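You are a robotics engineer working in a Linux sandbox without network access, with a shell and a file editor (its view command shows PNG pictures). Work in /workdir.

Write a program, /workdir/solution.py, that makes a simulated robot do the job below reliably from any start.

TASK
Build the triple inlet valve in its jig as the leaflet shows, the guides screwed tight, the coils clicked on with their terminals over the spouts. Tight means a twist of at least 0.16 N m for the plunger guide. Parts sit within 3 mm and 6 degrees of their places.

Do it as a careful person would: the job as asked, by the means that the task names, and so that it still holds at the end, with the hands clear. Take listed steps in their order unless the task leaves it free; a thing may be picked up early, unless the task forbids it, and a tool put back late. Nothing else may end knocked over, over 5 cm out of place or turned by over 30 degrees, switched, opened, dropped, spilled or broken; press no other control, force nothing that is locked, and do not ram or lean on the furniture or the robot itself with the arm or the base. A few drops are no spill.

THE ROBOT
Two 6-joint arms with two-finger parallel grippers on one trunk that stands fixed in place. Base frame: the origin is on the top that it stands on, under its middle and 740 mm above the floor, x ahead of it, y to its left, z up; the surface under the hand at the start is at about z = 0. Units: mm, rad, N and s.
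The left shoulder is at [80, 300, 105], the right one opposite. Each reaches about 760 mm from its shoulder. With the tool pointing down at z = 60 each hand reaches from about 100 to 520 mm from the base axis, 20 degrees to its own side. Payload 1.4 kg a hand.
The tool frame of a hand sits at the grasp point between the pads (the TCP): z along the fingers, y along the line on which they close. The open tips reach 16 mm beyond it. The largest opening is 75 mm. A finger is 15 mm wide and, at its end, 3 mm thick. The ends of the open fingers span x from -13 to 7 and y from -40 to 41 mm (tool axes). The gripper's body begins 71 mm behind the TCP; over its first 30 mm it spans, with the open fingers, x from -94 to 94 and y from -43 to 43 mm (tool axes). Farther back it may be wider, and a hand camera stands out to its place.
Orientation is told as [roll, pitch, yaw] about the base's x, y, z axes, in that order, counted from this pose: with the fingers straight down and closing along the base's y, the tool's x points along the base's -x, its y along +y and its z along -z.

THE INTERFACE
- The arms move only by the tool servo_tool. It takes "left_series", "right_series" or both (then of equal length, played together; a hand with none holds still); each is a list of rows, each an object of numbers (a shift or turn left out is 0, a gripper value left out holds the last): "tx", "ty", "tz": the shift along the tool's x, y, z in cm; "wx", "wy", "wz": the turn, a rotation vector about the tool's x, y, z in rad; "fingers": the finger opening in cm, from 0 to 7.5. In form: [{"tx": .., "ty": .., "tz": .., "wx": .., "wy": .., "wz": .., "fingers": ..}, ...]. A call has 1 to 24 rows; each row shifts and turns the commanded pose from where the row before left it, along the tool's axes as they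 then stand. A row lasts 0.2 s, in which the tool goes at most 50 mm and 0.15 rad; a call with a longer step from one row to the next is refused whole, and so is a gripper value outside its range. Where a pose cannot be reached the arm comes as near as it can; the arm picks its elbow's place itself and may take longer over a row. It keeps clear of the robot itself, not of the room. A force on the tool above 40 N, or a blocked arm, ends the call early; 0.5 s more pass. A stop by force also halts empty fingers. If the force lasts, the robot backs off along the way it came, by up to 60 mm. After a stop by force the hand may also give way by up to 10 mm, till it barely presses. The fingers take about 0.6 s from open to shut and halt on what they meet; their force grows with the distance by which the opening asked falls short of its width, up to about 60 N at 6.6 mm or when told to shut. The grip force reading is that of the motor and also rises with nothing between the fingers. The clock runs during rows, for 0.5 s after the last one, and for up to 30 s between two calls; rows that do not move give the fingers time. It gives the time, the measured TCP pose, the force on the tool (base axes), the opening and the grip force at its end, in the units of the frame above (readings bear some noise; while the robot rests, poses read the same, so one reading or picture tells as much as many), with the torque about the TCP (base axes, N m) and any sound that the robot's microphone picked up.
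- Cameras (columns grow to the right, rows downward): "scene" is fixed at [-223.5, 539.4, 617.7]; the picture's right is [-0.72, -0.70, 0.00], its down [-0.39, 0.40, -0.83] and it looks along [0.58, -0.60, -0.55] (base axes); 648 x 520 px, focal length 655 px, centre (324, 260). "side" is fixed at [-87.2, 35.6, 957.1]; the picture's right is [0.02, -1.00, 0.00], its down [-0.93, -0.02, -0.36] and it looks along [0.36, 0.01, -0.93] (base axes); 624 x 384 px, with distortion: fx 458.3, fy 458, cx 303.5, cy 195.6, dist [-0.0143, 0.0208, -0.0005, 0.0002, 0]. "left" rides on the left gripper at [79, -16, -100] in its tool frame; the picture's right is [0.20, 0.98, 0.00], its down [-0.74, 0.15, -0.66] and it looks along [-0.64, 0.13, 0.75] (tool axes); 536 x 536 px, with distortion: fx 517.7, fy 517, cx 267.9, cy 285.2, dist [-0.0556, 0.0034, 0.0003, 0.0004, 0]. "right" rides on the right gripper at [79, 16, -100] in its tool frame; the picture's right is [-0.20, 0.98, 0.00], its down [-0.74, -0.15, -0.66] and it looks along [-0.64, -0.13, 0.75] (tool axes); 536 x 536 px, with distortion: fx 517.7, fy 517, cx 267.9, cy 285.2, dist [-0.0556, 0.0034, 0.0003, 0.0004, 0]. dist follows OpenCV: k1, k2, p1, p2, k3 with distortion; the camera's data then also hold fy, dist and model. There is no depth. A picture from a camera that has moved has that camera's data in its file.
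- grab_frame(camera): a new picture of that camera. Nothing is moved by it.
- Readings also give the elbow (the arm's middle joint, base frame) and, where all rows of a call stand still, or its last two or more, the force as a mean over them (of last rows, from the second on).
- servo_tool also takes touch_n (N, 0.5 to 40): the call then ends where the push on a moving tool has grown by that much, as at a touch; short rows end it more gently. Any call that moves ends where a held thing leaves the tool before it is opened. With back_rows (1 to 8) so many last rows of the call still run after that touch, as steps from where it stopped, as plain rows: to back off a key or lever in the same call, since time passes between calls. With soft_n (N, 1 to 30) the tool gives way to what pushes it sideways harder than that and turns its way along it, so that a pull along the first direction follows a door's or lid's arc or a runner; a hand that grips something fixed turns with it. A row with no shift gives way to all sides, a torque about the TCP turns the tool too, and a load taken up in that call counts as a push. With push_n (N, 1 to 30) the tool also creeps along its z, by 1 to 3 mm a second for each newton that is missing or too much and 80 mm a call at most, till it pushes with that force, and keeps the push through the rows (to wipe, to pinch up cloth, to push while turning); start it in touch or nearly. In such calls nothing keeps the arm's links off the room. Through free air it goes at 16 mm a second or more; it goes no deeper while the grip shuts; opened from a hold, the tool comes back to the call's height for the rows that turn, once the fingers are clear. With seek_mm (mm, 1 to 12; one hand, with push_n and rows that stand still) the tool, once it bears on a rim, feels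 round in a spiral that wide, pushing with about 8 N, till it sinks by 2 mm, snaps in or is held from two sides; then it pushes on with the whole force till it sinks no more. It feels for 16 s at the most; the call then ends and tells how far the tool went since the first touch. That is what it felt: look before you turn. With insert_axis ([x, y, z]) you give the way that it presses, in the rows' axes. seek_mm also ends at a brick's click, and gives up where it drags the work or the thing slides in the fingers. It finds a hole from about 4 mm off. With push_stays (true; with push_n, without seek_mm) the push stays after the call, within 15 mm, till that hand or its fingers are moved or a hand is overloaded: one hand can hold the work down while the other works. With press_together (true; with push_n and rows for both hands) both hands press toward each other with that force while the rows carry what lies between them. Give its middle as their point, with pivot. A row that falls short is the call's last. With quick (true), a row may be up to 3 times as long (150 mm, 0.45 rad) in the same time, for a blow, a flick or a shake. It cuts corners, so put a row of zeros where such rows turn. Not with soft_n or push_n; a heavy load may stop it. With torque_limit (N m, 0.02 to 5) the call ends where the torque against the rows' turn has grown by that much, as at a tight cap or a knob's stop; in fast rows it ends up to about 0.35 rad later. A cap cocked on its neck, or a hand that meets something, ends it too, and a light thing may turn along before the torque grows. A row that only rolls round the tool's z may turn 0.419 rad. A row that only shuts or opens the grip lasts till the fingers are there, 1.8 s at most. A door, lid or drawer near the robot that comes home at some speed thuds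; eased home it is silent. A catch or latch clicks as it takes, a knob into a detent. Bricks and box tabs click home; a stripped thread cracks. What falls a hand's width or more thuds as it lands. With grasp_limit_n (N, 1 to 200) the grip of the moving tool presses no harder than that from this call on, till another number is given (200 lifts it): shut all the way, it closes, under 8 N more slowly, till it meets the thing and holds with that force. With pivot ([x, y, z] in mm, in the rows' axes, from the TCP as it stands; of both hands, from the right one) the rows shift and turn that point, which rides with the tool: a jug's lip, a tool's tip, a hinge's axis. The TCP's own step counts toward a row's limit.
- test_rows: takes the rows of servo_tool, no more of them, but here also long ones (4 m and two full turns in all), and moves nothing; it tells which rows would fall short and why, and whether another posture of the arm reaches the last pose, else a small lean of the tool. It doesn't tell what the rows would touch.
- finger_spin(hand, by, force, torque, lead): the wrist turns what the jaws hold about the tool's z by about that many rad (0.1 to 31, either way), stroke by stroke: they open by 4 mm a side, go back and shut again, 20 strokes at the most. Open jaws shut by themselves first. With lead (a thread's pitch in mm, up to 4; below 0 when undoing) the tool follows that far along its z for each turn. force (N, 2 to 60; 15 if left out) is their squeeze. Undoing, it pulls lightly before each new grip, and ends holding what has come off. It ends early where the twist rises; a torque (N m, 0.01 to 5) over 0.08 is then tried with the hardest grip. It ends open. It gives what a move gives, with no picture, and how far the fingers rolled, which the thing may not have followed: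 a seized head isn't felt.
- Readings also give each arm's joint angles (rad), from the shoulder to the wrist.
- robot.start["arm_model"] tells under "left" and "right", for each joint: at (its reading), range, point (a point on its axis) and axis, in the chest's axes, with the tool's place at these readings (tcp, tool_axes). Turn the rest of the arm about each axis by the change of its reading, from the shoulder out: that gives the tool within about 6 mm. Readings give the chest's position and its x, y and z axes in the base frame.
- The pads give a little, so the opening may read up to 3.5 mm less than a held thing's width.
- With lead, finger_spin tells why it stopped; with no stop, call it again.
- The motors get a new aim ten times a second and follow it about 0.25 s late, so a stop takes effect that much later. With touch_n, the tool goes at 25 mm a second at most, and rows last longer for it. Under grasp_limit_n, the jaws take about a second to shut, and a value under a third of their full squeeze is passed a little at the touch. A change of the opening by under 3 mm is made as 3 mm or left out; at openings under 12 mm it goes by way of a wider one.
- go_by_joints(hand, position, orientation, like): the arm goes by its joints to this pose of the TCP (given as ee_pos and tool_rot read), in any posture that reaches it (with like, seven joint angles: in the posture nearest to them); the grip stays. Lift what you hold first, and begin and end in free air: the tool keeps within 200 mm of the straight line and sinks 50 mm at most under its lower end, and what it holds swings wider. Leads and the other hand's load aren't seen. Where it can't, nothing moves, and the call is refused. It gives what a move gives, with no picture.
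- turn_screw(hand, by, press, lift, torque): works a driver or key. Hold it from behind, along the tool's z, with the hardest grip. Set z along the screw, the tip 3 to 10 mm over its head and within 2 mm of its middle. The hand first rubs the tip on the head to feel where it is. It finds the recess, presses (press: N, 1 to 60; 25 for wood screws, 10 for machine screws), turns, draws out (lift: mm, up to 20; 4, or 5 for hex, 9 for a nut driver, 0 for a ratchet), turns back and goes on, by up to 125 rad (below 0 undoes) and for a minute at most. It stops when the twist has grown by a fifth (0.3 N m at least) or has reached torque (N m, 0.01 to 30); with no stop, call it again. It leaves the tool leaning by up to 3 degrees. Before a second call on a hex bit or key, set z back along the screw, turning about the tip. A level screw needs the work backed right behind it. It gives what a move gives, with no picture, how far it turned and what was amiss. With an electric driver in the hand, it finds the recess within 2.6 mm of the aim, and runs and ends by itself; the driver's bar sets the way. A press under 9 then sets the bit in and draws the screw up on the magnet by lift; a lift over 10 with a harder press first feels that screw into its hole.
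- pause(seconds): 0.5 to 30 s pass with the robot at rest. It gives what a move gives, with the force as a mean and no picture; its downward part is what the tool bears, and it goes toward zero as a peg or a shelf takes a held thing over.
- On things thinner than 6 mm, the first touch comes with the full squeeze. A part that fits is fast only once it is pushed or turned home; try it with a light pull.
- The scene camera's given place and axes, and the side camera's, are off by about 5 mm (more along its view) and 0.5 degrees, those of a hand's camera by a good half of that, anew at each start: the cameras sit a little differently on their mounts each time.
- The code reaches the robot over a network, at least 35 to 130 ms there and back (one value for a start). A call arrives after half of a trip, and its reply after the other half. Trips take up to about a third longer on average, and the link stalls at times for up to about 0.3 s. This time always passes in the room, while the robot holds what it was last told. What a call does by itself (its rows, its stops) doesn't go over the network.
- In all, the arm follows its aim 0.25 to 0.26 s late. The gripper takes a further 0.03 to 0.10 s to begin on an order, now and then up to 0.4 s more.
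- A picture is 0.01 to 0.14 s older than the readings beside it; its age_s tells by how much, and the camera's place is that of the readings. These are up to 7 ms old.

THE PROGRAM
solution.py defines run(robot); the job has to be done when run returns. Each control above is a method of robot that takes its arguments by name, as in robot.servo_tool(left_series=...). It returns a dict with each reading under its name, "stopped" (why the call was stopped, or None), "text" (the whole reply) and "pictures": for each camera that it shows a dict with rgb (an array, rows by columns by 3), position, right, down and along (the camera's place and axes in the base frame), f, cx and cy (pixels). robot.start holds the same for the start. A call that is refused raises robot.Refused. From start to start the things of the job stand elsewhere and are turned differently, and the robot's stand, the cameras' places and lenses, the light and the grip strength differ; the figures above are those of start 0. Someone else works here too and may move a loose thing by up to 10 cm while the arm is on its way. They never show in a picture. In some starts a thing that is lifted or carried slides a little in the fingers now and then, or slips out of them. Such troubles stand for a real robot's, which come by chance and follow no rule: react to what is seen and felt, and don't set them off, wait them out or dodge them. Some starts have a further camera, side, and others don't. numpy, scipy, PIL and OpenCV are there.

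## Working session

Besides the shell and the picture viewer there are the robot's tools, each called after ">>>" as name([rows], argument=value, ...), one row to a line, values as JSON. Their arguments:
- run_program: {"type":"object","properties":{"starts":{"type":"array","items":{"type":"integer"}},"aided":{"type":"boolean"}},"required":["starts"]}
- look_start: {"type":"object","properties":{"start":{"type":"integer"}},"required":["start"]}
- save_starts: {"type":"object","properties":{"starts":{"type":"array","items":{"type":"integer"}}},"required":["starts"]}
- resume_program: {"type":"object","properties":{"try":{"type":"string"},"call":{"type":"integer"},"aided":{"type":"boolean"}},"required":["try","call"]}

Start 0 reads:
clock: 0.0
left_ee_pos: [396.0, 295.8, 112.9]
left_tool_rot: [-0.007, 0.019, 0.003]
left_force: [0.9, -0.3, -0.8]
left_torque: [-0.03, 0.01, -0.01]
left_width: 75.0
left_grip_force: 0.0
left_joint angles: [0.009, 0.442, 0.0, 1.337, 1.384, 1.564, 0.01]
left_elbow: [192.9, 298.9, 344.0]
right_ee_pos: [396.9, -295.2, 119.5]
right_tool_rot: [0.007, 0.03, 0.0]
right_force: [-0.3, 0.2, 0.5]
right_torque: [-0.01, -0.03, 0.01]
right_width: 75.0
right_grip_force: 0.2
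right_joint angles: [0.009, 0.457, 0.0, 1.288, 1.426, 1.564, 0.009]
right_elbow: [197.0, -299.0, 341.9]
chest position: [-0.1, -0.1, 105.0]
chest axes: [[1.0, 0.0, 0.0], [0.0, 1.0, 0.0], [0.0, 0.0, 1.0]]
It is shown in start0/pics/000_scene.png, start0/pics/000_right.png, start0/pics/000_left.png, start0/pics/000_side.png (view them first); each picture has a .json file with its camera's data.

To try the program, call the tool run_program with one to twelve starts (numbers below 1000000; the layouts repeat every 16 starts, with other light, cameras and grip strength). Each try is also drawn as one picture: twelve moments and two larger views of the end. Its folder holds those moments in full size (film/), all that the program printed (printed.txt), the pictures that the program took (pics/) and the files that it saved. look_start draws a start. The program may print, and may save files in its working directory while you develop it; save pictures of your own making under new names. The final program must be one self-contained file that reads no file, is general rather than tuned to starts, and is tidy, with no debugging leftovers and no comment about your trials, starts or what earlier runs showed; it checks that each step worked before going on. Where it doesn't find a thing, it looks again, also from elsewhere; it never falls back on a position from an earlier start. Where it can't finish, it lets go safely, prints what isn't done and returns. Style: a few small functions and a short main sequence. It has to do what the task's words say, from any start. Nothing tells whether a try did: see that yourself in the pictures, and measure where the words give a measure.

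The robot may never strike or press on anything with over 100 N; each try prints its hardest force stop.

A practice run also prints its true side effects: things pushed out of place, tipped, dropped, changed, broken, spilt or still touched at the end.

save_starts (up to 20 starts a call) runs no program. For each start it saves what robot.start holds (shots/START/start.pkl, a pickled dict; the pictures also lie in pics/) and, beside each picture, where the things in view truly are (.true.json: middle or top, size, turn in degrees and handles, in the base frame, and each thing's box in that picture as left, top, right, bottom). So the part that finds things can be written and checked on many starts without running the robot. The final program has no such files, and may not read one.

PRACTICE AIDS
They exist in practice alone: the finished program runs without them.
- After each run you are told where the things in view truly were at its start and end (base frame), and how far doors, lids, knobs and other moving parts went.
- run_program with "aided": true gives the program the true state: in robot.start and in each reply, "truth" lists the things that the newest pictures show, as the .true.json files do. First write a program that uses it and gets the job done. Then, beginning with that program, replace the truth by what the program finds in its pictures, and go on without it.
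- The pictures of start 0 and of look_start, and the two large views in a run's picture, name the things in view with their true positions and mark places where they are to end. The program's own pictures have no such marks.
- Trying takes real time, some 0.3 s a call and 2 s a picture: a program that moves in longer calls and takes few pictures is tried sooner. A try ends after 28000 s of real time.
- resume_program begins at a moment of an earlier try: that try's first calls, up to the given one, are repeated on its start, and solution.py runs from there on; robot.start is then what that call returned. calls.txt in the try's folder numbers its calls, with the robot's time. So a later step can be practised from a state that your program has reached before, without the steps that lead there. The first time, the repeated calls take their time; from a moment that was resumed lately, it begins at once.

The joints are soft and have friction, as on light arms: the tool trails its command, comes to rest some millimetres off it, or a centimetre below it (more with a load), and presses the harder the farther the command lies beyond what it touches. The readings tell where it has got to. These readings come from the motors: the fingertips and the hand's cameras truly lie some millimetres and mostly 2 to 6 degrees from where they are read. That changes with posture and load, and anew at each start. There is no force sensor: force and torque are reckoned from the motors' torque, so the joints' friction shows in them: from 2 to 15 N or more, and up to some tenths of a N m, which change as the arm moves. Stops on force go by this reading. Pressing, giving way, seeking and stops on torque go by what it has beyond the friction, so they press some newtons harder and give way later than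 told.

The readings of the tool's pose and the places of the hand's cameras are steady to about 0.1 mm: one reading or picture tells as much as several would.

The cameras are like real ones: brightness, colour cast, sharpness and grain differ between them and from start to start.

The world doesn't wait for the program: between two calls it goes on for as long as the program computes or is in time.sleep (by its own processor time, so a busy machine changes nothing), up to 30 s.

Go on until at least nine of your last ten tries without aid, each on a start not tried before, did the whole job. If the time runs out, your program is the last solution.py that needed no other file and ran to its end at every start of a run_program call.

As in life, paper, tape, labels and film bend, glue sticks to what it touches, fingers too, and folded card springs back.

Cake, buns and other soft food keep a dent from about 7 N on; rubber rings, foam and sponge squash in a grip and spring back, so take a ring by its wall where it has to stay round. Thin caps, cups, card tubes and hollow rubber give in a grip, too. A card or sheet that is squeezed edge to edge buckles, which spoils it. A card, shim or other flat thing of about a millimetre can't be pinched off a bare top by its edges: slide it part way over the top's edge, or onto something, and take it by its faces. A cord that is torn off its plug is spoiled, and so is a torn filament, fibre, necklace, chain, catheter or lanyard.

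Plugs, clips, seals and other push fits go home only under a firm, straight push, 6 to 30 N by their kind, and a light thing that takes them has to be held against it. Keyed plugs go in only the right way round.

```bash
cd /workdir; ls -laR . | head -50; cat start0/pics/*.json; nproc; free -g; python3 -c "import cv2, numpy, scipy; print(cv2.__version__, numpy.__version__, scipy.__version__)"
```

```text
.:
total 16
drwxr-xr-x  4 agent agent 4096 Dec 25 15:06 .
drwxr-xr-x 22 root  root  4096 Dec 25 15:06 ..
drwxr-xr-x  2 agent agent 4096 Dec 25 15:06 pics
drwxr-xr-x  3 agent agent 4096 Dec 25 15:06 start0

./pics:
total 8
drwxr-xr-x 2 agent agent 4096 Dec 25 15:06 .
drwxr-xr-x 4 agent agent 4096 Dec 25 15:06 ..

./start0:
total 12
drwxr-xr-x 3 agent agent 4096 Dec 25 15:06 .
drwxr-xr-x 4 agent agent 4096 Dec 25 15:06 ..
drwxr-xr-x 2 agent agent 4096 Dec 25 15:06 pics

./start0/pics:
total 1448
drwxr-xr-x 2 agent agent   4096 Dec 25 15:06 .
drwxr-xr-x 3 agent agent   4096 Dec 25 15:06 ..
-rw-r--r-- 1 agent agent    273 Jan  1  1970 000_left.json
-rw-r--r-- 1 agent agent 345185 Jan  1  1970 000_left.png
-rw-r--r-- 1 agent agent    273 Jan  1  1970 000_right.json
-rw-r--r-- 1 agent agent 313207 Jan  1  1970 000_right.png
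-rw-r--r-- 1 agent agent    197 Jan  1  1970 000_scene.json
-rw-r--r-- 1 agent agent 453330 Jan  1  1970 000_scene.png
-rw-r--r-- 1 agent agent    271 Jan  1  1970 000_side.json
-rw-r--r-- 1 agent agent 339926 Jan  1  1970 000_side.png
{"position": [319.6, 279.9, 214.5], "right": [-0.2062, 0.9786, -0.0012], "down": [0.7516, 0.1592, 0.6402], "along": [0.6266, 0.131, -0.7682], "f": 517.7, "cx": 267.9, "cy": 285.2, "fy": 517.0, "dist": [-0.0556, 0.0034, 0.0003, 0.0004, 0], "model": "radial", "age_s": 0.041}{"position": [322.0, -279.1, 222.7], "right": [0.2022, 0.9793, 0.0004], "down": [0.7588, -0.157, 0.6321], "along": [0.6191, -0.1275, -0.7749], "f": 517.7, "cx": 267.9, "cy": 285.2, "fy": 517.0, "dist": [-0.0556, 0.0034, 0.0003, 0.0004, 0], "model": "radial", "age_s": 0.02}{"position": [-223.5, 539.4, 617.7], "right": [-0.7176, -0.6965, 0.0], "down": [-0.3851, 0.3967, -0.8333], "along": [0.5804, -0.5979, -0.5528], "f": 654.9, "cx": 324.0, "cy": 260.0, "age_s": 0.049}{"position": [-87.2, 35.6, 957.1], "right": [0.018, -0.9998, 0.0], "down": [-0.9339, -0.0168, -0.3571], "along": [0.357, 0.0064, -0.9341], "f": 458.3, "cx": 303.5, "cy": 195.6, "fy": 458.0, "dist": [-0.0143, 0.0208, -0.0005, 0.0002, 0], "model": "radial", "age_s": 0.018}2
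               total        used        free      shared  buff/cache   available
Mem:               3           0           3           0           0           3
Swap:              0           0           0
4.12.0 2.3.5 1.16.1
```

View /workdir/start0/pics/000_scene.png

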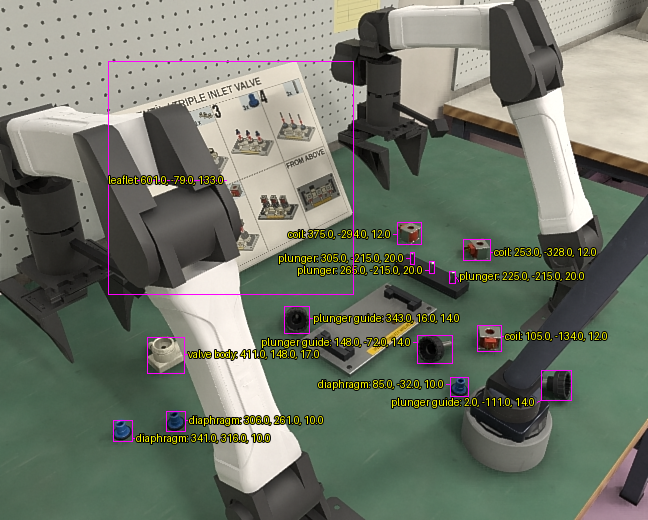

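View /workdir/start0/pics/000_right.png

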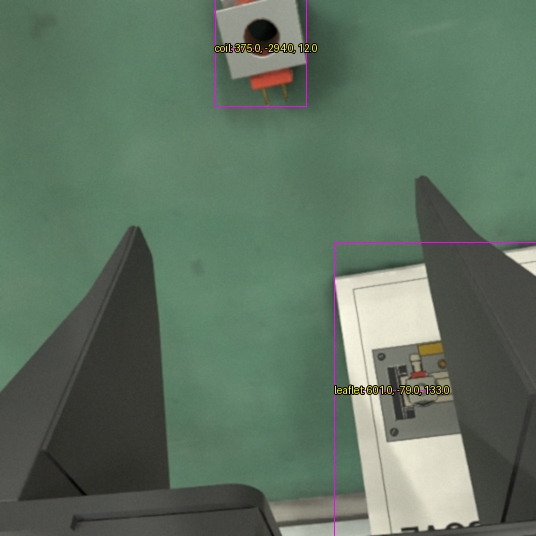

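View /workdir/start0/pics/000_left.png

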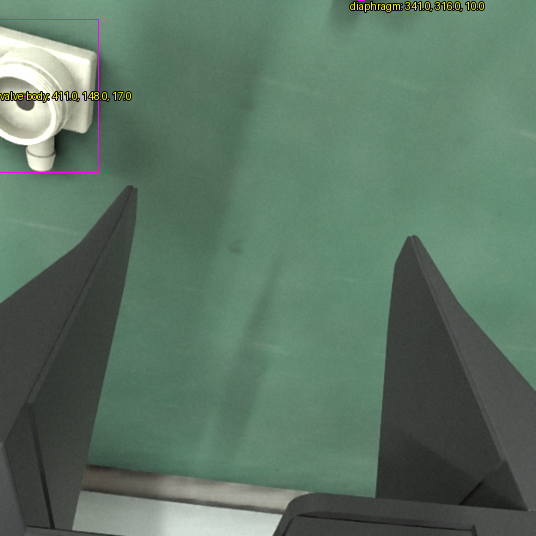

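View /workdir/start0/pics/000_side.png

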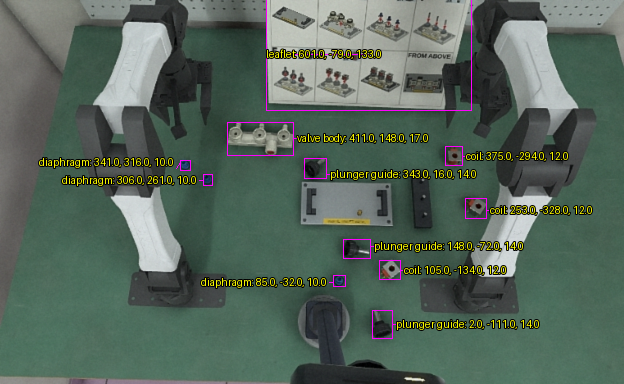

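>>> save_starts(starts=[0,1,2,3,4,5,6,7,8,9,10,11,12,13,14,15])

```text
shots/0: start.pkl, pics/000_scene.true.json, pics/000_right.true.json, pics/000_left.true.json, pics/000_side.true.json
shots/1: start.pkl, pics/000_scene.true.json, pics/000_right.true.json, pics/000_left.true.json, pics/000_side.true.json
shots/2: start.pkl, pics/000_scene.true.json, pics/000_right.true.json, pics/000_left.true.json, pics/000_side.true.json
shots/3: start.pkl, pics/000_scene.true.json, pics/000_right.true.json, pics/000_left.true.json, pics/000_side.true.json
shots/4: start.pkl, pics/000_scene.true.json, pics/000_right.true.json, pics/000_left.true.json, pics/000_side.true.json
shots/5: start.pkl, pics/000_scene.true.json, pics/000_right.true.json, pics/000_left.true.json, pics/000_side.true.json
shots/6: start.pkl, pics/000_scene.true.json, pics/000_right.true.json, pics/000_left.true.json, pics/000_side.true.json
shots/7: start.pkl, pics/000_scene.true.json, pics/000_right.true.json, pics/000_left.true.json, pics/000_side.true.json
shots/8: start.pkl, pics/000_scene.true.json, pics/000_right.true.json, pics/000_left.true.json, pics/000_side.true.json
shots/9: start.pkl, pics/000_scene.true.json, pics/000_right.true.json, pics/000_left.true.json, pics/000_side.true.json
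shots/10: start.pkl, pics/000_scene.true.json, pics/000_right.true.json, pics/000_left.true.json, pics/000_side.true.json
shots/11: start.pkl, pics/000_scene.true.json, pics/000_right.true.json, pics/000_left.true.json, pics/000_side.true.json
shots/12: start.pkl, pics/000_scene.true.json, pics/000_right.true.json, pics/000_left.true.json, pics/000_side.true.json
shots/13: start.pkl, pics/000_scene.true.json, pics/000_right.true.json, pics/000_left.true.json, pics/000_side.true.json
shots/14: start.pkl, pics/000_scene.true.json, pics/000_right.true.json, pics/000_left.true.json, pics/000_side.true.json
shots/15: start.pkl, pics/000_scene.true.json, pics/000_right.true.json, pics/000_left.true.json, pics/000_side.true.json
```

>>> look_start(start=1)

```text
clock: 0.0
left_ee_pos: [396.4, 295.6, 113.3]
left_tool_rot: [-0.007, 0.019, 0.003]
left_force: [0.0, -0.2, 0.3]
left_torque: [0.02, 0.0, -0.03]
left_width: 75.1
left_grip_force: 0.2
left_joint angles: [0.009, 0.442, 0.0, 1.333, 1.386, 1.564, 0.012]
left_elbow: [193.0, 298.9, 343.9]
right_ee_pos: [398.3, -295.2, 119.3]
right_tool_rot: [0.007, 0.028, -0.006]
right_force: [0.7, 0.7, -0.5]
right_torque: [-0.02, -0.05, 0.01]
right_width: 75.1
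right_grip_force: 0.1
right_joint angles: [0.009, 0.459, 0.0, 1.285, 1.424, 1.562, 0.014]
right_elbow: [196.9, -298.8, 341.9]
chest position: [0.1, -0.0, 104.9]
chest axes: [[1.0, 0.0, 0.0], [0.0, 1.0, 0.0], [0.0, 0.0, 1.0]]
pictures: runs/002_start1/pics/000_scene.png, runs/002_start1/pics/000_right.png, runs/002_start1/pics/000_left.png, runs/002_start1/pics/000_side.png
```

```bash
cd /workdir; ls shots/0 shots/0/pics; cat shots/0/pics/000_side.true.json; echo; python3 -c "
import pickle
s=pickle.load(open('shots/0/start.pkl','rb'))
for k,v in s.items():
    if k=='pictures':
        for c,p in v.items(): print(c,{a:(b if a!='rgb' else b.shape) for a,b in p.items()})
    else: print(k,v)
"; for i in $(seq 0 15); do ls shots/$i/pics | tr '\n' ' '; echo; done
```

```text
shots/0:
pics
start.pkl

shots/0/pics:
000_left.json
000_left.png
000_left.true.json
000_right.json
000_right.png
000_right.true.json
000_scene.json
000_scene.png
000_scene.true.json
000_side.json
000_side.png
000_side.true.json
{"time_s": 0.0, "things": [{"name": "valve body", "centre": [411.0, 148.0, 17.0], "size": [150.0, 75.0, 34.0], "yaw": 88.0, "tilt": 0, "foot_top_z": [0.0, 34.0], "box": [227, 122, 293, 155]}, {"name": "diaphragm", "centre": [306.0, 261.0, 10.0], "size": [22.0, 22.0, 19.0], "yaw": 57.0, "tilt": 0, "foot_top_z": [0.0, 19.0], "box": [203, 174, 212, 185]}, {"name": "plunger", "centre": [225.0, -215.0, 20.0], "size": [6.0, 6.0, 30.0], "yaw": -90.0, "tilt": 0, "foot_top_z": [5.0, 35.0]}, {"name": "diaphragm", "centre": [341.0, 316.0, 10.0], "size": [22.0, 22.0, 19.0], "yaw": 179.0, "tilt": 0, "foot_top_z": [0.0, 19.0], "box": [180, 160, 190, 170]}, {"name": "plunger", "centre": [265.0, -215.0, 20.0], "size": [6.0, 6.0, 30.0], "yaw": -90.0, "tilt": 0, "foot_top_z": [5.0, 35.0]}, {"name":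 "diaphragm", "centre": [85.0, -32.0, 10.0], "size": [22.0, 22.0, 19.0], "yaw": 27.0, "tilt": 0, "foot_top_z": [0.0, 19.0], "box": [333, 275, 345, 286]}, {"name": "plunger", "centre": [305.0, -215.0, 20.0], "size": [6.0, 6.0, 30.0], "yaw": -90.0, "tilt": 0, "foot_top_z": [5.0, 35.0]}, {"name": "plunger guide", "centre": [2.0, -111.0, 14.0], "size": [37.0, 37.0, 51.0], "yaw": 14.0, "tilt": 109, "foot_top_z": [-12.0, 39.0], "box": [372, 310, 392, 338]}, {"name": "coil", "centre": [375.0, -294.0, 12.0], "size": [29.0, 40.0, 24.0], "yaw": 89.0, "tilt": 0, "foot_top_z": [0.0, 24.0], "box": [445, 146, 462, 165]}, {"name": "plunger guide", "centre": [343.0, 16.0, 14.0], "size": [37.0, 37.0, 51.0], "yaw": -43.0, "tilt": 109, "foot_top_z": [-12.0, 39.0], "box": [304, 158, 326, 178]}, {"name": "coil", "centre": [105.0, -134.0, 12.0], "size": [29.0, 40.0, 24.0], "yaw": -143.0, "tilt": 0, "foot_top_z": [0.0, 24.0], "box": [379, 260, 400, 279]}, {"name": "plunger guide", "centre": [148.0, -72.0, 14.0], "size": [37.0, 37.0, 51.0], "yaw": -95.0, "tilt": 109, "foot_top_z": [-12.0, 39.0], "box": [343, 239, 370, 258]}, {"name": "coil", "centre": [253.0, -328.0, 12.0], "size": [29.0, 40.0, 24.0], "yaw": 144.0, "tilt": 0, "foot_top_z": [0.0, 24.0], "box": [465, 198, 486, 218]}, {"name": "leaflet", "centre": [601.0, -79.0, 133.0], "size": [420.0, 193.0, 265.0], "yaw": -91.0, "tilt": 0, "foot_top_z": [0.0, 265.0], "box": [266, -1, 471, 110]}]}
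stopped None
text clock: 0.0
left_ee_pos: [396.0, 295.8, 112.9]
left_tool_rot: [-0.007, 0.019, 0.003]
left_force: [0.9, -0.3, -0.8]
left_torque: [-0.03, 0.01, -0.01]
left_width: 75.0
left_grip_force: 0.0
left_joint angles: [0.009, 0.442, 0.0, 1.337, 1.384, 1.564, 0.01]
left_elbow: [192.9, 298.9, 344.0]
right_ee_pos: [396.9, -295.2, 119.5]
right_tool_rot: [0.007, 0.03, 0.0]
right_force: [-0.3, 0.2, 0.5]
right_torque: [-0.01, -0.03, 0.01]
right_width: 75.0
right_grip_force: 0.2
right_joint angles: [0.009, 0.457, 0.0, 1.288, 1.426, 1.564, 0.009]
right_elbow: [197.0, -299.0, 341.9]
chest position: [-0.1, -0.1, 105.0]
chest axes: [[1.0, 0.0, 0.0], [0.0, 1.0, 0.0], [0.0, 0.0, 1.0]]
clock 0.0
left_ee_pos [396.0, 295.8, 112.9]
left_tool_rot [-0.007, 0.019, 0.003]
left_force [0.9, -0.3, -0.8]
left_torque [-0.03, 0.01, -0.01]
left_width 75.0
left_grip_force 0.0
left_joint angles [0.009, 0.442, 0.0, 1.337, 1.384, 1.564, 0.01]
left_elbow [192.9, 298.9, 344.0]
right_ee_pos [396.9, -295.2, 119.5]
right_tool_rot [0.007, 0.03, 0.0]
right_force [-0.3, 0.2, 0.5]
right_torque [-0.01, -0.03, 0.01]
right_width 75.0
right_grip_force 0.2
right_joint angles [0.009, 0.457, 0.0, 1.288, 1.426, 1.564, 0.009]
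right_elbow [197.0, -299.0, 341.9]
chest position [-0.1, -0.1, 105.0]
chest axes [[1.0, 0.0, 0.0], [0.0, 1.0, 0.0], [0.0, 0.0, 1.0]]
scene {'position': array([-223.5,  539.4,  617.7]), 'right': array([-0.7176, -0.6965,  0.    ]), 'down': array([-0.3851,  0.3967, -0.8333]), 'along': array([ 0.5804, -0.5979, -0.5528]), 'f': 654.9, 'cx': 324.0, 'cy': 260.0, 'age_s': 0.049, 'rgb': (520, 648, 3)}
right {'position': array([ 322. , -279.1,  222.7]), 'right': array([2.022e-01, 9.793e-01, 4.000e-04]), 'down': array([ 0.7588, -0.157 ,  0.6321]), 'along': array([ 0.6191, -0.1275, -0.7749]), 'f': 517.7, 'cx': 267.9, 'cy': 285.2, 'fy': 517.0, 'dist': array([-0.0556,  0.0034,  0.0003,  0.0004,  0.    ]), 'model': 'radial', 'age_s': 0.02, 'rgb': (536, 536, 3)}
left {'position': array([319.6, 279.9, 214.5]), 'right': array([-0.2062,  0.9786, -0.0012]), 'down': array([0.7516, 0.1592, 0.6402]), 'along': array([ 0.6266,  0.131 , -0.7682]), 'f': 517.7, 'cx': 267.9, 'cy': 285.2, 'fy': 517.0, 'dist': array([-0.0556,  0.0034,  0.0003,  0.0004,  0.    ]), 'model': 'radial', 'age_s': 0.041, 'rgb': (536, 536, 3)}
side {'position': array([-87.2,  35.6, 957.1]), 'right': array([ 0.018 , -0.9998,  0.    ]), 'down': array([-0.9339, -0.0168, -0.3571]), 'along': array([ 0.357 ,  0.0064, -0.9341]), 'f': 458.3, 'cx': 303.5, 'cy': 195.6, 'fy': 458.0, 'dist': array([-0.0143,  0.0208, -0.0005,  0.0002,  0.    ]), 'model': 'radial', 'age_s': 0.018, 'rgb': (384, 624, 3)}
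arm_model {'left': {'at': [0.00803, 0.4407, 0.0, 1.33675, 1.38405, 1.56416, 0.01117], 'range': [[-2.58309, 3.01942], [-1.53589, 2.05949], [0.0, 0.0], [0.03491, 3.05433], [-1.53589, 1.53589], [0.03491, 3.10669], [-2.05949, 2.05949]], 'point': [[60.0, 300.0, -40.9], [80.0, 299.8, 0.0], [80.0, 299.8, 0.0], [192.6, 298.9, 238.8], [444.7, 296.9, 247.2], [482.7, 296.6, 172.5], [442.5, 296.7, 138.0]], 'axis': [[0.0, 0.0, -1.0], [0.0081, 1.0, 0.0], [0.0, 0.0, 0.0], [0.0081, 1.0, 0.0], [0.0081, 1.0, 0.0], [0.9998, -0.0081, -0.0199], [0.02, 0.0065, 0.9998]], 'slides': [False, False, False, False, False, False, False], 'tcp': [395.9, 295.7, 7.9], 'tool_axes': [[-0.9998, -0.0031, 0.02], [-0.0032, 1.0, -0.0064], [-0.02, -0.0065, -0.9998]]}, 'right': {'at': [0.00942, 0.4571, 0.0, 1.28875, 1.42576, 1.56399, 0.0089], 'range': [[-2.58309, 3.01942], [-1.53589, 2.05949], [0.0, 0.0], [0.03491, 3.05433], [-1.53589, 1.53589], [0.03491, 3.10669], [-2.05949, 2.05949]], 'point': [[60.0, -300.0, -40.9], [80.0, -299.8, 0.0], [80.0, -299.8, 0.0], [196.5, -298.7, 236.9], [448.2, -296.3, 253.3], [485.5, -296.0, 178.2], [444.9, -296.1, 144.1]], 'axis': [[0.0, 0.0, 1.0], [-0.0095, 1.0, 0.0], [0.0, 0.0, 0.0], [-0.0095, 1.0, 0.0], [-0.0095, 1.0, 0.0], [-0.9995, -0.0095, 0.0301], [-0.0301, 0.0064, -0.9995]], 'slides': [False, False, False, False, False, False, False], 'tcp': [397.0, -295.3, 14.5], 'tool_axes': [[-0.9995, -0.0006, 0.0301], [-0.0004, 1.0, 0.0065], [-0.0301, 0.0064, -0.9995]]}}
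000_left.json 000_left.png 000_left.true.json 000_right.json 000_right.png 000_right.true.json 000_scene.json 000_scene.png 000_scene.true.json 000_side.json 000_side.png 000_side.true.json 
000_left.json 000_left.png 000_left.true.json 000_right.json 000_right.png 000_right.true.json 000_scene.json 000_scene.png 000_scene.true.json 000_side.json 000_side.png 000_side.true.json 
000_left.json 000_left.png 000_left.true.json 000_right.json 000_right.png 000_right.true.json 000_scene.json 000_scene.png 000_scene.true.json 000_side.json 000_side.png 000_side.true.json 
000_left.json 000_left.png 000_left.true.json 000_right.json 000_right.png 000_right.true.json 000_scene.json 000_scene.png 000_scene.true.json 000_side.json 000_side.png 000_side.true.json 
000_left.json 000_left.png 000_left.true.json 000_right.json 000_right.png 000_right.true.json 000_scene.json 000_scene.png 000_scene.true.json 000_side.json 000_side.png 000_side.true.json 
000_left.json 000_left.png 000_left.true.json 000_right.json 000_right.png 000_right.true.json 000_scene.json 000_scene.png 000_scene.true.json 000_side.json 000_side.png 000_side.true.json 
000_left.json 000_left.png 000_left.true.json 000_right.json 000_right.png 000_right.true.json 000_scene.json 000_scene.png 000_scene.true.json 000_side.json 000_side.png 000_side.true.json 
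000_left.json 000_left.png 000_left.true.json 000_right.json 000_right.png 000_right.true.json 000_scene.json 000_scene.png 000_scene.true.json 000_side.json 000_side.png 000_side.true.json 
000_left.json 000_left.png 000_left.true.json 000_right.json 000_right.png 000_right.true.json 000_scene.json 000_scene.png 000_scene.true.json 000_side.json 000_side.png 000_side.true.json 
000_left.json 000_left.png 000_left.true.json 000_right.json 000_right.png 000_right.true.json 000_scene.json 000_scene.png 000_scene.true.json 000_side.json 000_side.png 000_side.true.json 
000_left.json 000_left.png 000_left.true.json 000_right.json 000_right.png 000_right.true.json 000_scene.json 000_scene.png 000_scene.true.json 000_side.json 000_side.png 000_side.true.json 
000_left.json 000_left.png 000_left.true.json 000_right.json 000_right.png 000_right.true.json 000_scene.json 000_scene.png 000_scene.true.json 000_side.json 000_side.png 000_side.true.json 
000_left.json 000_left.png 000_left.true.json 000_right.json 000_right.png 000_right.true.json 000_scene.json 000_scene.png 000_scene.true.json 000_side.json 000_side.png 000_side.true.json 
000_left.json 000_left.png 000_left.true.json 000_right.json 000_right.png 000_right.true.json 000_scene.json 000_scene.png 000_scene.true.json 000_side.json 000_side.png 000_side.true.json 
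000_left.json 000_left.png 000_left.true.json 000_right.json 000_right.png 000_right.true.json 000_scene.json 000_scene.png 000_scene.true.json 000_side.json 000_side.png 000_side.true.json 
000_left.json 000_left.png 000_left.true.json 000_right.json 000_right.png 000_right.true.json 000_scene.json 000_scene.png 000_scene.true.json 000_side.json 000_side.png 000_side.true.json 
```

View /workdir/runs/002_start1/pics/000_scene.png

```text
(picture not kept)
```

View /workdir/runs/002_start1/pics/000_side.png

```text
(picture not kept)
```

```bash
cd /workdir; mkdir -p dev; cat > dev/sheet.py <<'E'
import pickle, json, cv2, numpy as np
S=[pickle.load(open(f'shots/{i}/start.pkl','rb')) for i in range(16)]
for cam in ['side','scene']:
    for h in range(2):
        ims=[S[i]['pictures'][cam]['rgb'][:,:,::-1] for i in range(h*8,h*8+8)]
        W,H=(640,400) if cam=='side' else (640,500)
        ims=[cv2.resize(im,(W,H)) for im in ims]
        ims.append(np.zeros_like(ims[0]))
        cv2.imwrite(f'dev/{cam}{h}.png',np.vstack([np.hstack(ims[r*3:r*3+3]) for r in range(3)]))
for i in range(16):
    T={}
    for cam in ['side','scene','left','right']:
        for t in json.load(open(f'shots/{i}/pics/000_{cam}.true.json'))['things']:
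            T[(t['name'],tuple(t['centre']))]=t
    print('start',i, {c:(p['position'].tolist(),p['rgb'].shape[:2],p['f']) for c,p in S[i]['pictures'].items() if c in('scene','side')})
    by={}
    for k,t in sorted(T.items()):
        by.setdefault(t['name'],[]).append((*[int(v) for v in t['centre']],int(t['yaw']),t['tilt']))
    for k,v in by.items(): print('   ',k,v)
E
python3 dev/sheet.py
```

```text
start 0 {'scene': ([-223.5, 539.4, 617.7], (520, 648), 654.9), 'side': ([-87.2, 35.6, 957.1], (384, 624), 458.3)}
    coil [(105, -134, 12, -143, 0), (253, -328, 12, 144, 0), (375, -294, 12, 89, 0)]
    diaphragm [(85, -32, 10, 27, 0), (306, 261, 10, 57, 0), (341, 316, 10, 179, 0)]
    leaflet [(601, -79, 133, -91, 0)]
    plunger [(225, -215, 20, -90, 0), (265, -215, 20, -90, 0), (305, -215, 20, -90, 0)]
    plunger guide [(2, -111, 14, 14, 109), (148, -72, 14, -95, 109), (343, 16, 14, -43, 109)]
    valve body [(411, 148, 17, 88, 0)]
start 1 {'scene': ([-240.1, 624.3, 609.1], (520, 648), 641.9), 'side': ([-50.3, 74.0, 1002.6], (384, 624), 424.7)}
    coil [(58, -123, 12, 149, 0), (380, -74, 12, -40, 0), (424, -236, 12, 140, 0)]
    diaphragm [(160, 54, 10, 157, 0), (161, 191, 10, 148, 0), (346, 209, 10, 108, 0)]
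    leaflet [(569, 158, 133, -82, 0)]
    plunger [(225, -115, 20, -90, 0), (265, -115, 20, -90, 0), (305, -115, 20, -90, 0)]
    plunger guide [(253, -305, 14, 159, 109), (358, -185, 14, -86, 109), (409, 20, 14, 10, 109)]
    valve body [(213, 341, 17, 176, 0)]
start 2 {'scene': ([-26.1, -420.5, 924.4], (520, 648), 654.3), 'side': ([54.5, 183.5, 1058.2], (384, 624), 458.3)}
    coil [(36, -130, 12, -119, 0), (148, -60, 12, -132, 0), (456, -48, 12, -155, 0)]
    diaphragm [(96, 35, 10, -30, 0), (283, 233, 10, 108, 0), (403, 176, 10, 159, 0)]
    leaflet [(619, 65, 133, -91, 0)]
    plunger [(225, -115, 20, -90, 0), (265, -115, 20, -90, 0), (305, -115, 20, -90, 0)]
    plunger guide [(182, 97, 14, 102, 109), (348, -340, 14, 142, 109), (376, -94, 14, 155, 109)]
    valve body [(423, 353, 17, -105, 0)]
start 3 {'scene': ([-53.2, 443.4, 970.7], (520, 648), 531.8), 'side': ([523.7, -216.4, 1482.4], (384, 624), 474.8)}
    coil [(258, -346, 12, -125, 0), (422, -102, 12, -100, 0), (476, -351, 12, -16, 0)]
    diaphragm [(344, 202, 10, -14, 0), (413, 40, 10, 57, 0), (429, -25, 10, 20, 0)]
    leaflet [(623, -166, 133, -86, 0)]
    plunger [(355, -265, 20, -90, 0)]
    plunger guide [(184, -193, 14, -146, 109), (210, 14, 14, -159, 109), (443, -500, 14, 111, 109)]
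    valve body [(213, 322, 17, -136, 0)]
start 4 {'scene': ([-70.0, 522.0, 763.4], (520, 648), 670.2), 'side': ([-33.5, 254.4, 1357.9], (384, 624), 510.9)}
    coil [(159, -319, 12, -66, 0), (279, -478, 12, 12, 0), (396, -425, 12, -111, 0)]
    diaphragm [(82, -109, 10, -164, 0), (310, 134, 10, 68, 0), (413, -216, 10, -114, 0)]
    leaflet [(612, -110, 133, -97, 0)]
    plunger [(275, -365, 20, -90, 0), (315, -365, 20, -90, 0), (355, -365, 20, -90, 0)]
    plunger guide [(45, -463, 14, -61, 109), (230, -205, 14, -48, 109), (447, -366, 14, 171, 109)]
    valve body [(197, -95, 17, -167, 0)]
start 5 {'scene': ([-205.3, 636.0, 630.9], (520, 648), 676.9), 'side': ([124.3, 24.4, 1030.9], (384, 624), 376.3)}
    coil [(130, 65, 12, -154, 0), (132, -88, 12, 79, 0), (410, 30, 12, -83, 0)]
    diaphragm [(140, 196, 10, 114, 0), (266, 225, 10, 45, 0), (368, 396, 10, -127, 0)]
    leaflet [(632, 80, 133, -92, 0)]
    plunger [(275, -115, 20, -90, 0), (315, -115, 20, -90, 0), (355, -115, 20, -90, 0)]
    plunger guide [(191, 41, 14, 87, 109), (345, -216, 14, -11, 109), (460, -105, 14, -85, 109)]
    valve body [(423, 234, 17, -145, 0)]
start 6 {'scene': ([-0.3, 702.2, 1209.1], (520, 648), 714.3), 'side': ([52.1, -42.3, 1081.3], (384, 624), 396.5)}
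    coil [(139, -364, 12, -85, 0), (322, -235, 12, 158, 0), (355, -292, 12, 99, 0)]
    diaphragm [(353, 170, 10, -50, 0), (360, 390, 10, 50, 0), (403, 264, 10, -165, 0)]
    leaflet [(641, -58, 133, -98, 0)]
    plunger guide [(343, -400, 14, 151, 109), (439, -24, 14, -63, 109), (466, -190, 14, -43, 109)]
    valve body [(175, -53, 17, 170, 0)]
start 7 {'scene': ([-654.4, -957.0, 1154.5], (520, 648), 714.3), 'side': ([-64.2, 84.1, 980.3], (384, 624), 398.8)}
    coil [(377, -322, 12, 66, 0), (444, -324, 12, -1, 0), (464, -118, 12, -16, 0)]
    diaphragm [(341, 178, 10, -47, 0), (447, 153, 10, 141, 0), (493, 252, 10, -149, 0)]
    leaflet [(635, -176, 133, -93, 0)]
    plunger guide [(132, -25, 14, 172, 109), (177, -91, 14, 110, 109), (224, -336, 14, -132, 109)]
    valve body [(209, 179, 17, -105, 0)]
start 8 {'scene': ([-169.7, -343.0, 959.6], (520, 648), 548.4), 'side': ([-219.1, 137.9, 1440.0], (384, 624), 510.9)}
    coil [(113, -3, 12, -141, 0), (316, 150, 12, 24, 0), (321, -31, 12, -39, 0)]
    diaphragm [(5, 228, 10, 106, 0), (302, 300, 10, 43, 0), (316, 237, 10, 172, 0)]
    leaflet [(466, 283, 133, -91, 0)]
    plunger guide [(134, -115, 14, -140, 109), (370, -190, 14, -49, 109), (457, -153, 14, -46, 109)]
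    valve body [(30, 473, 17, 152, 0)]
start 9 {'scene': ([74.1, 358.7, 862.4], (520, 648), 714.3), 'side': ([-85.7, -294.0, 1271.7], (384, 624), 510.9)}
    coil [(76, -64, 12, -6, 0), (179, -197, 12, 88, 0), (465, -164, 12, 1, 0)]
    diaphragm [(199, 27, 10, -116, 0), (383, -58, 10, 122, 0), (418, 9, 10, -103, 0)]
    leaflet [(646, -111, 133, -97, 0)]
    plunger [(275, -165, 20, -90, 0), (315, -165, 20, -90, 0), (355, -165, 20, -90, 0)]
    plunger guide [(262, -380, 14, -96, 109), (377, -281, 14, 129, 109), (439, -102, 14, -127, 109)]
    valve body [(456, 186, 17, -20, 0)]
start 10 {'scene': ([-95.7, 461.9, 763.0], (520, 648), 648.7), 'side': ([153.5, -44.8, 1060.3], (384, 624), 401.9)}
    coil [(251, -493, 12, -70, 0), (394, -361, 12, -23, 0), (397, -195, 12, 155, 0)]
    diaphragm [(176, -20, 10, 155, 0), (227, 203, 10, -49, 0), (365, 42, 10, 91, 0)]
    leaflet [(661, -29, 133, -87, 0)]
    plunger [(275, -265, 20, -90, 0), (315, -265, 20, -90, 0), (355, -265, 20, -90, 0)]
    plunger guide [(177, -356, 14, 25, 109), (242, -143, 17, -48, 97), (441, -12, 14, 8, 109)]
    valve body [(175, 102, 17, -165, 0)]
start 11 {'scene': ([-200.1, 406.5, 820.1], (520, 648), 698.0), 'side': ([494.9, 44.9, 1081.7], (384, 624), 448.3)}
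    coil [(342, -383, 12, -3, 0), (424, -542, 12, 26, 0), (503, -325, 12, -110, 0)]
    diaphragm [(192, 37, 10, -105, 0), (249, 53, 10, 89, 0), (374, 88, 10, 124, 0)]
    leaflet [(642, 5, 133, -86, 0)]
    plunger [(275, -265, 20, -90, 0), (315, -265, 20, -90, 0), (355, -265, 20, -90, 0)]
    plunger guide [(253, -459, 14, 14, 109), (389, -58, 14, -171, 109), (449, -175, 14, -96, 109)]
    valve body [(213, 186, 17, 142, 0)]
start 12 {'scene': ([624.1, 409.7, 826.6], (520, 648), 645.2), 'side': ([-391.6, -669.8, 1076.1], (384, 624), 510.9)}
    coil [(120, -465, 12, -116, 0), (308, -485, 12, -75, 0), (436, -383, 12, 27, 0)]
    diaphragm [(185, -125, 10, -138, 0), (393, -24, 10, 110, 0), (417, 49, 10, 75, 0)]
    leaflet [(626, -30, 133, -100, 0)]
    plunger [(275, -265, 20, -90, 0), (315, -265, 20, -90, 0), (355, -265, 20, -90, 0)]
    plunger guide [(189, -251, 14, -91, 109), (268, -537, 14, 114, 109), (406, -171, 14, 161, 109)]
    valve body [(389, 187, 17, 88, 0)]
start 13 {'scene': ([-23.9, 646.6, 1188.6], (520, 648), 714.3), 'side': ([-35.8, 10.9, 1046.9], (384, 624), 432.5)}
    coil [(279, -284, 12, -90, 0), (453, -189, 12, -91, 0), (458, -309, 12, 98, 0)]
    diaphragm [(306, 86, 10, -129, 0), (379, 308, 10, -48, 0), (459, -143, 10, 169, 0)]
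    leaflet [(618, -20, 133, -94, 0)]
    plunger guide [(307, -435, 14, 156, 109), (381, -69, 14, 156, 109), (575, -315, 14, -26, 109)]
    valve body [(164, -84, 17, 139, 0)]
start 14 {'scene': ([-126.4, -433.5, 845.9], (520, 648), 665.5), 'side': ([-75.7, 389.5, 1039.5], (384, 624), 414.4)}
    coil [(200, 124, 12, -126, 0), (320, -142, 12, 77, 0), (456, -55, 12, -175, 0)]
    diaphragm [(222, 554, 10, 121, 0), (316, 553, 10, 73, 0), (375, 394, 10, -174, 0)]
    leaflet [(554, 214, 133, -91, 0)]
    plunger [(275, 35, 20, -90, 0), (315, 35, 20, -90, 0), (355, 35, 20, -90, 0)]
    plunger guide [(81, 95, 14, 116, 109), (98, -29, 14, -41, 109), (178, -16, 14, 154, 109)]
    valve body [(188, 391, 17, 11, 0)]
start 15 {'scene': ([642.8, 393.5, 892.5], (520, 648), 510.8), 'side': ([-43.9, 50.2, 997.8], (384, 624), 510.9)}
    coil [(203, -254, 12, -65, 0), (242, -392, 12, 17, 0), (484, -112, 12, -170, 0)]
    diaphragm [(444, -29, 10, -174, 0), (455, 171, 10, 167, 0), (512, 310, 10, 180, 0)]
    leaflet [(629, 52, 133, -91, 0)]
    plunger [(315, -165, 20, -90, 0)]
    plunger guide [(361, -303, 14, -36, 109), (452, 92, 14, -62, 109), (508, -277, 14, 140, 109)]
    valve body [(345, 313, 17, -78, 0)]
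```

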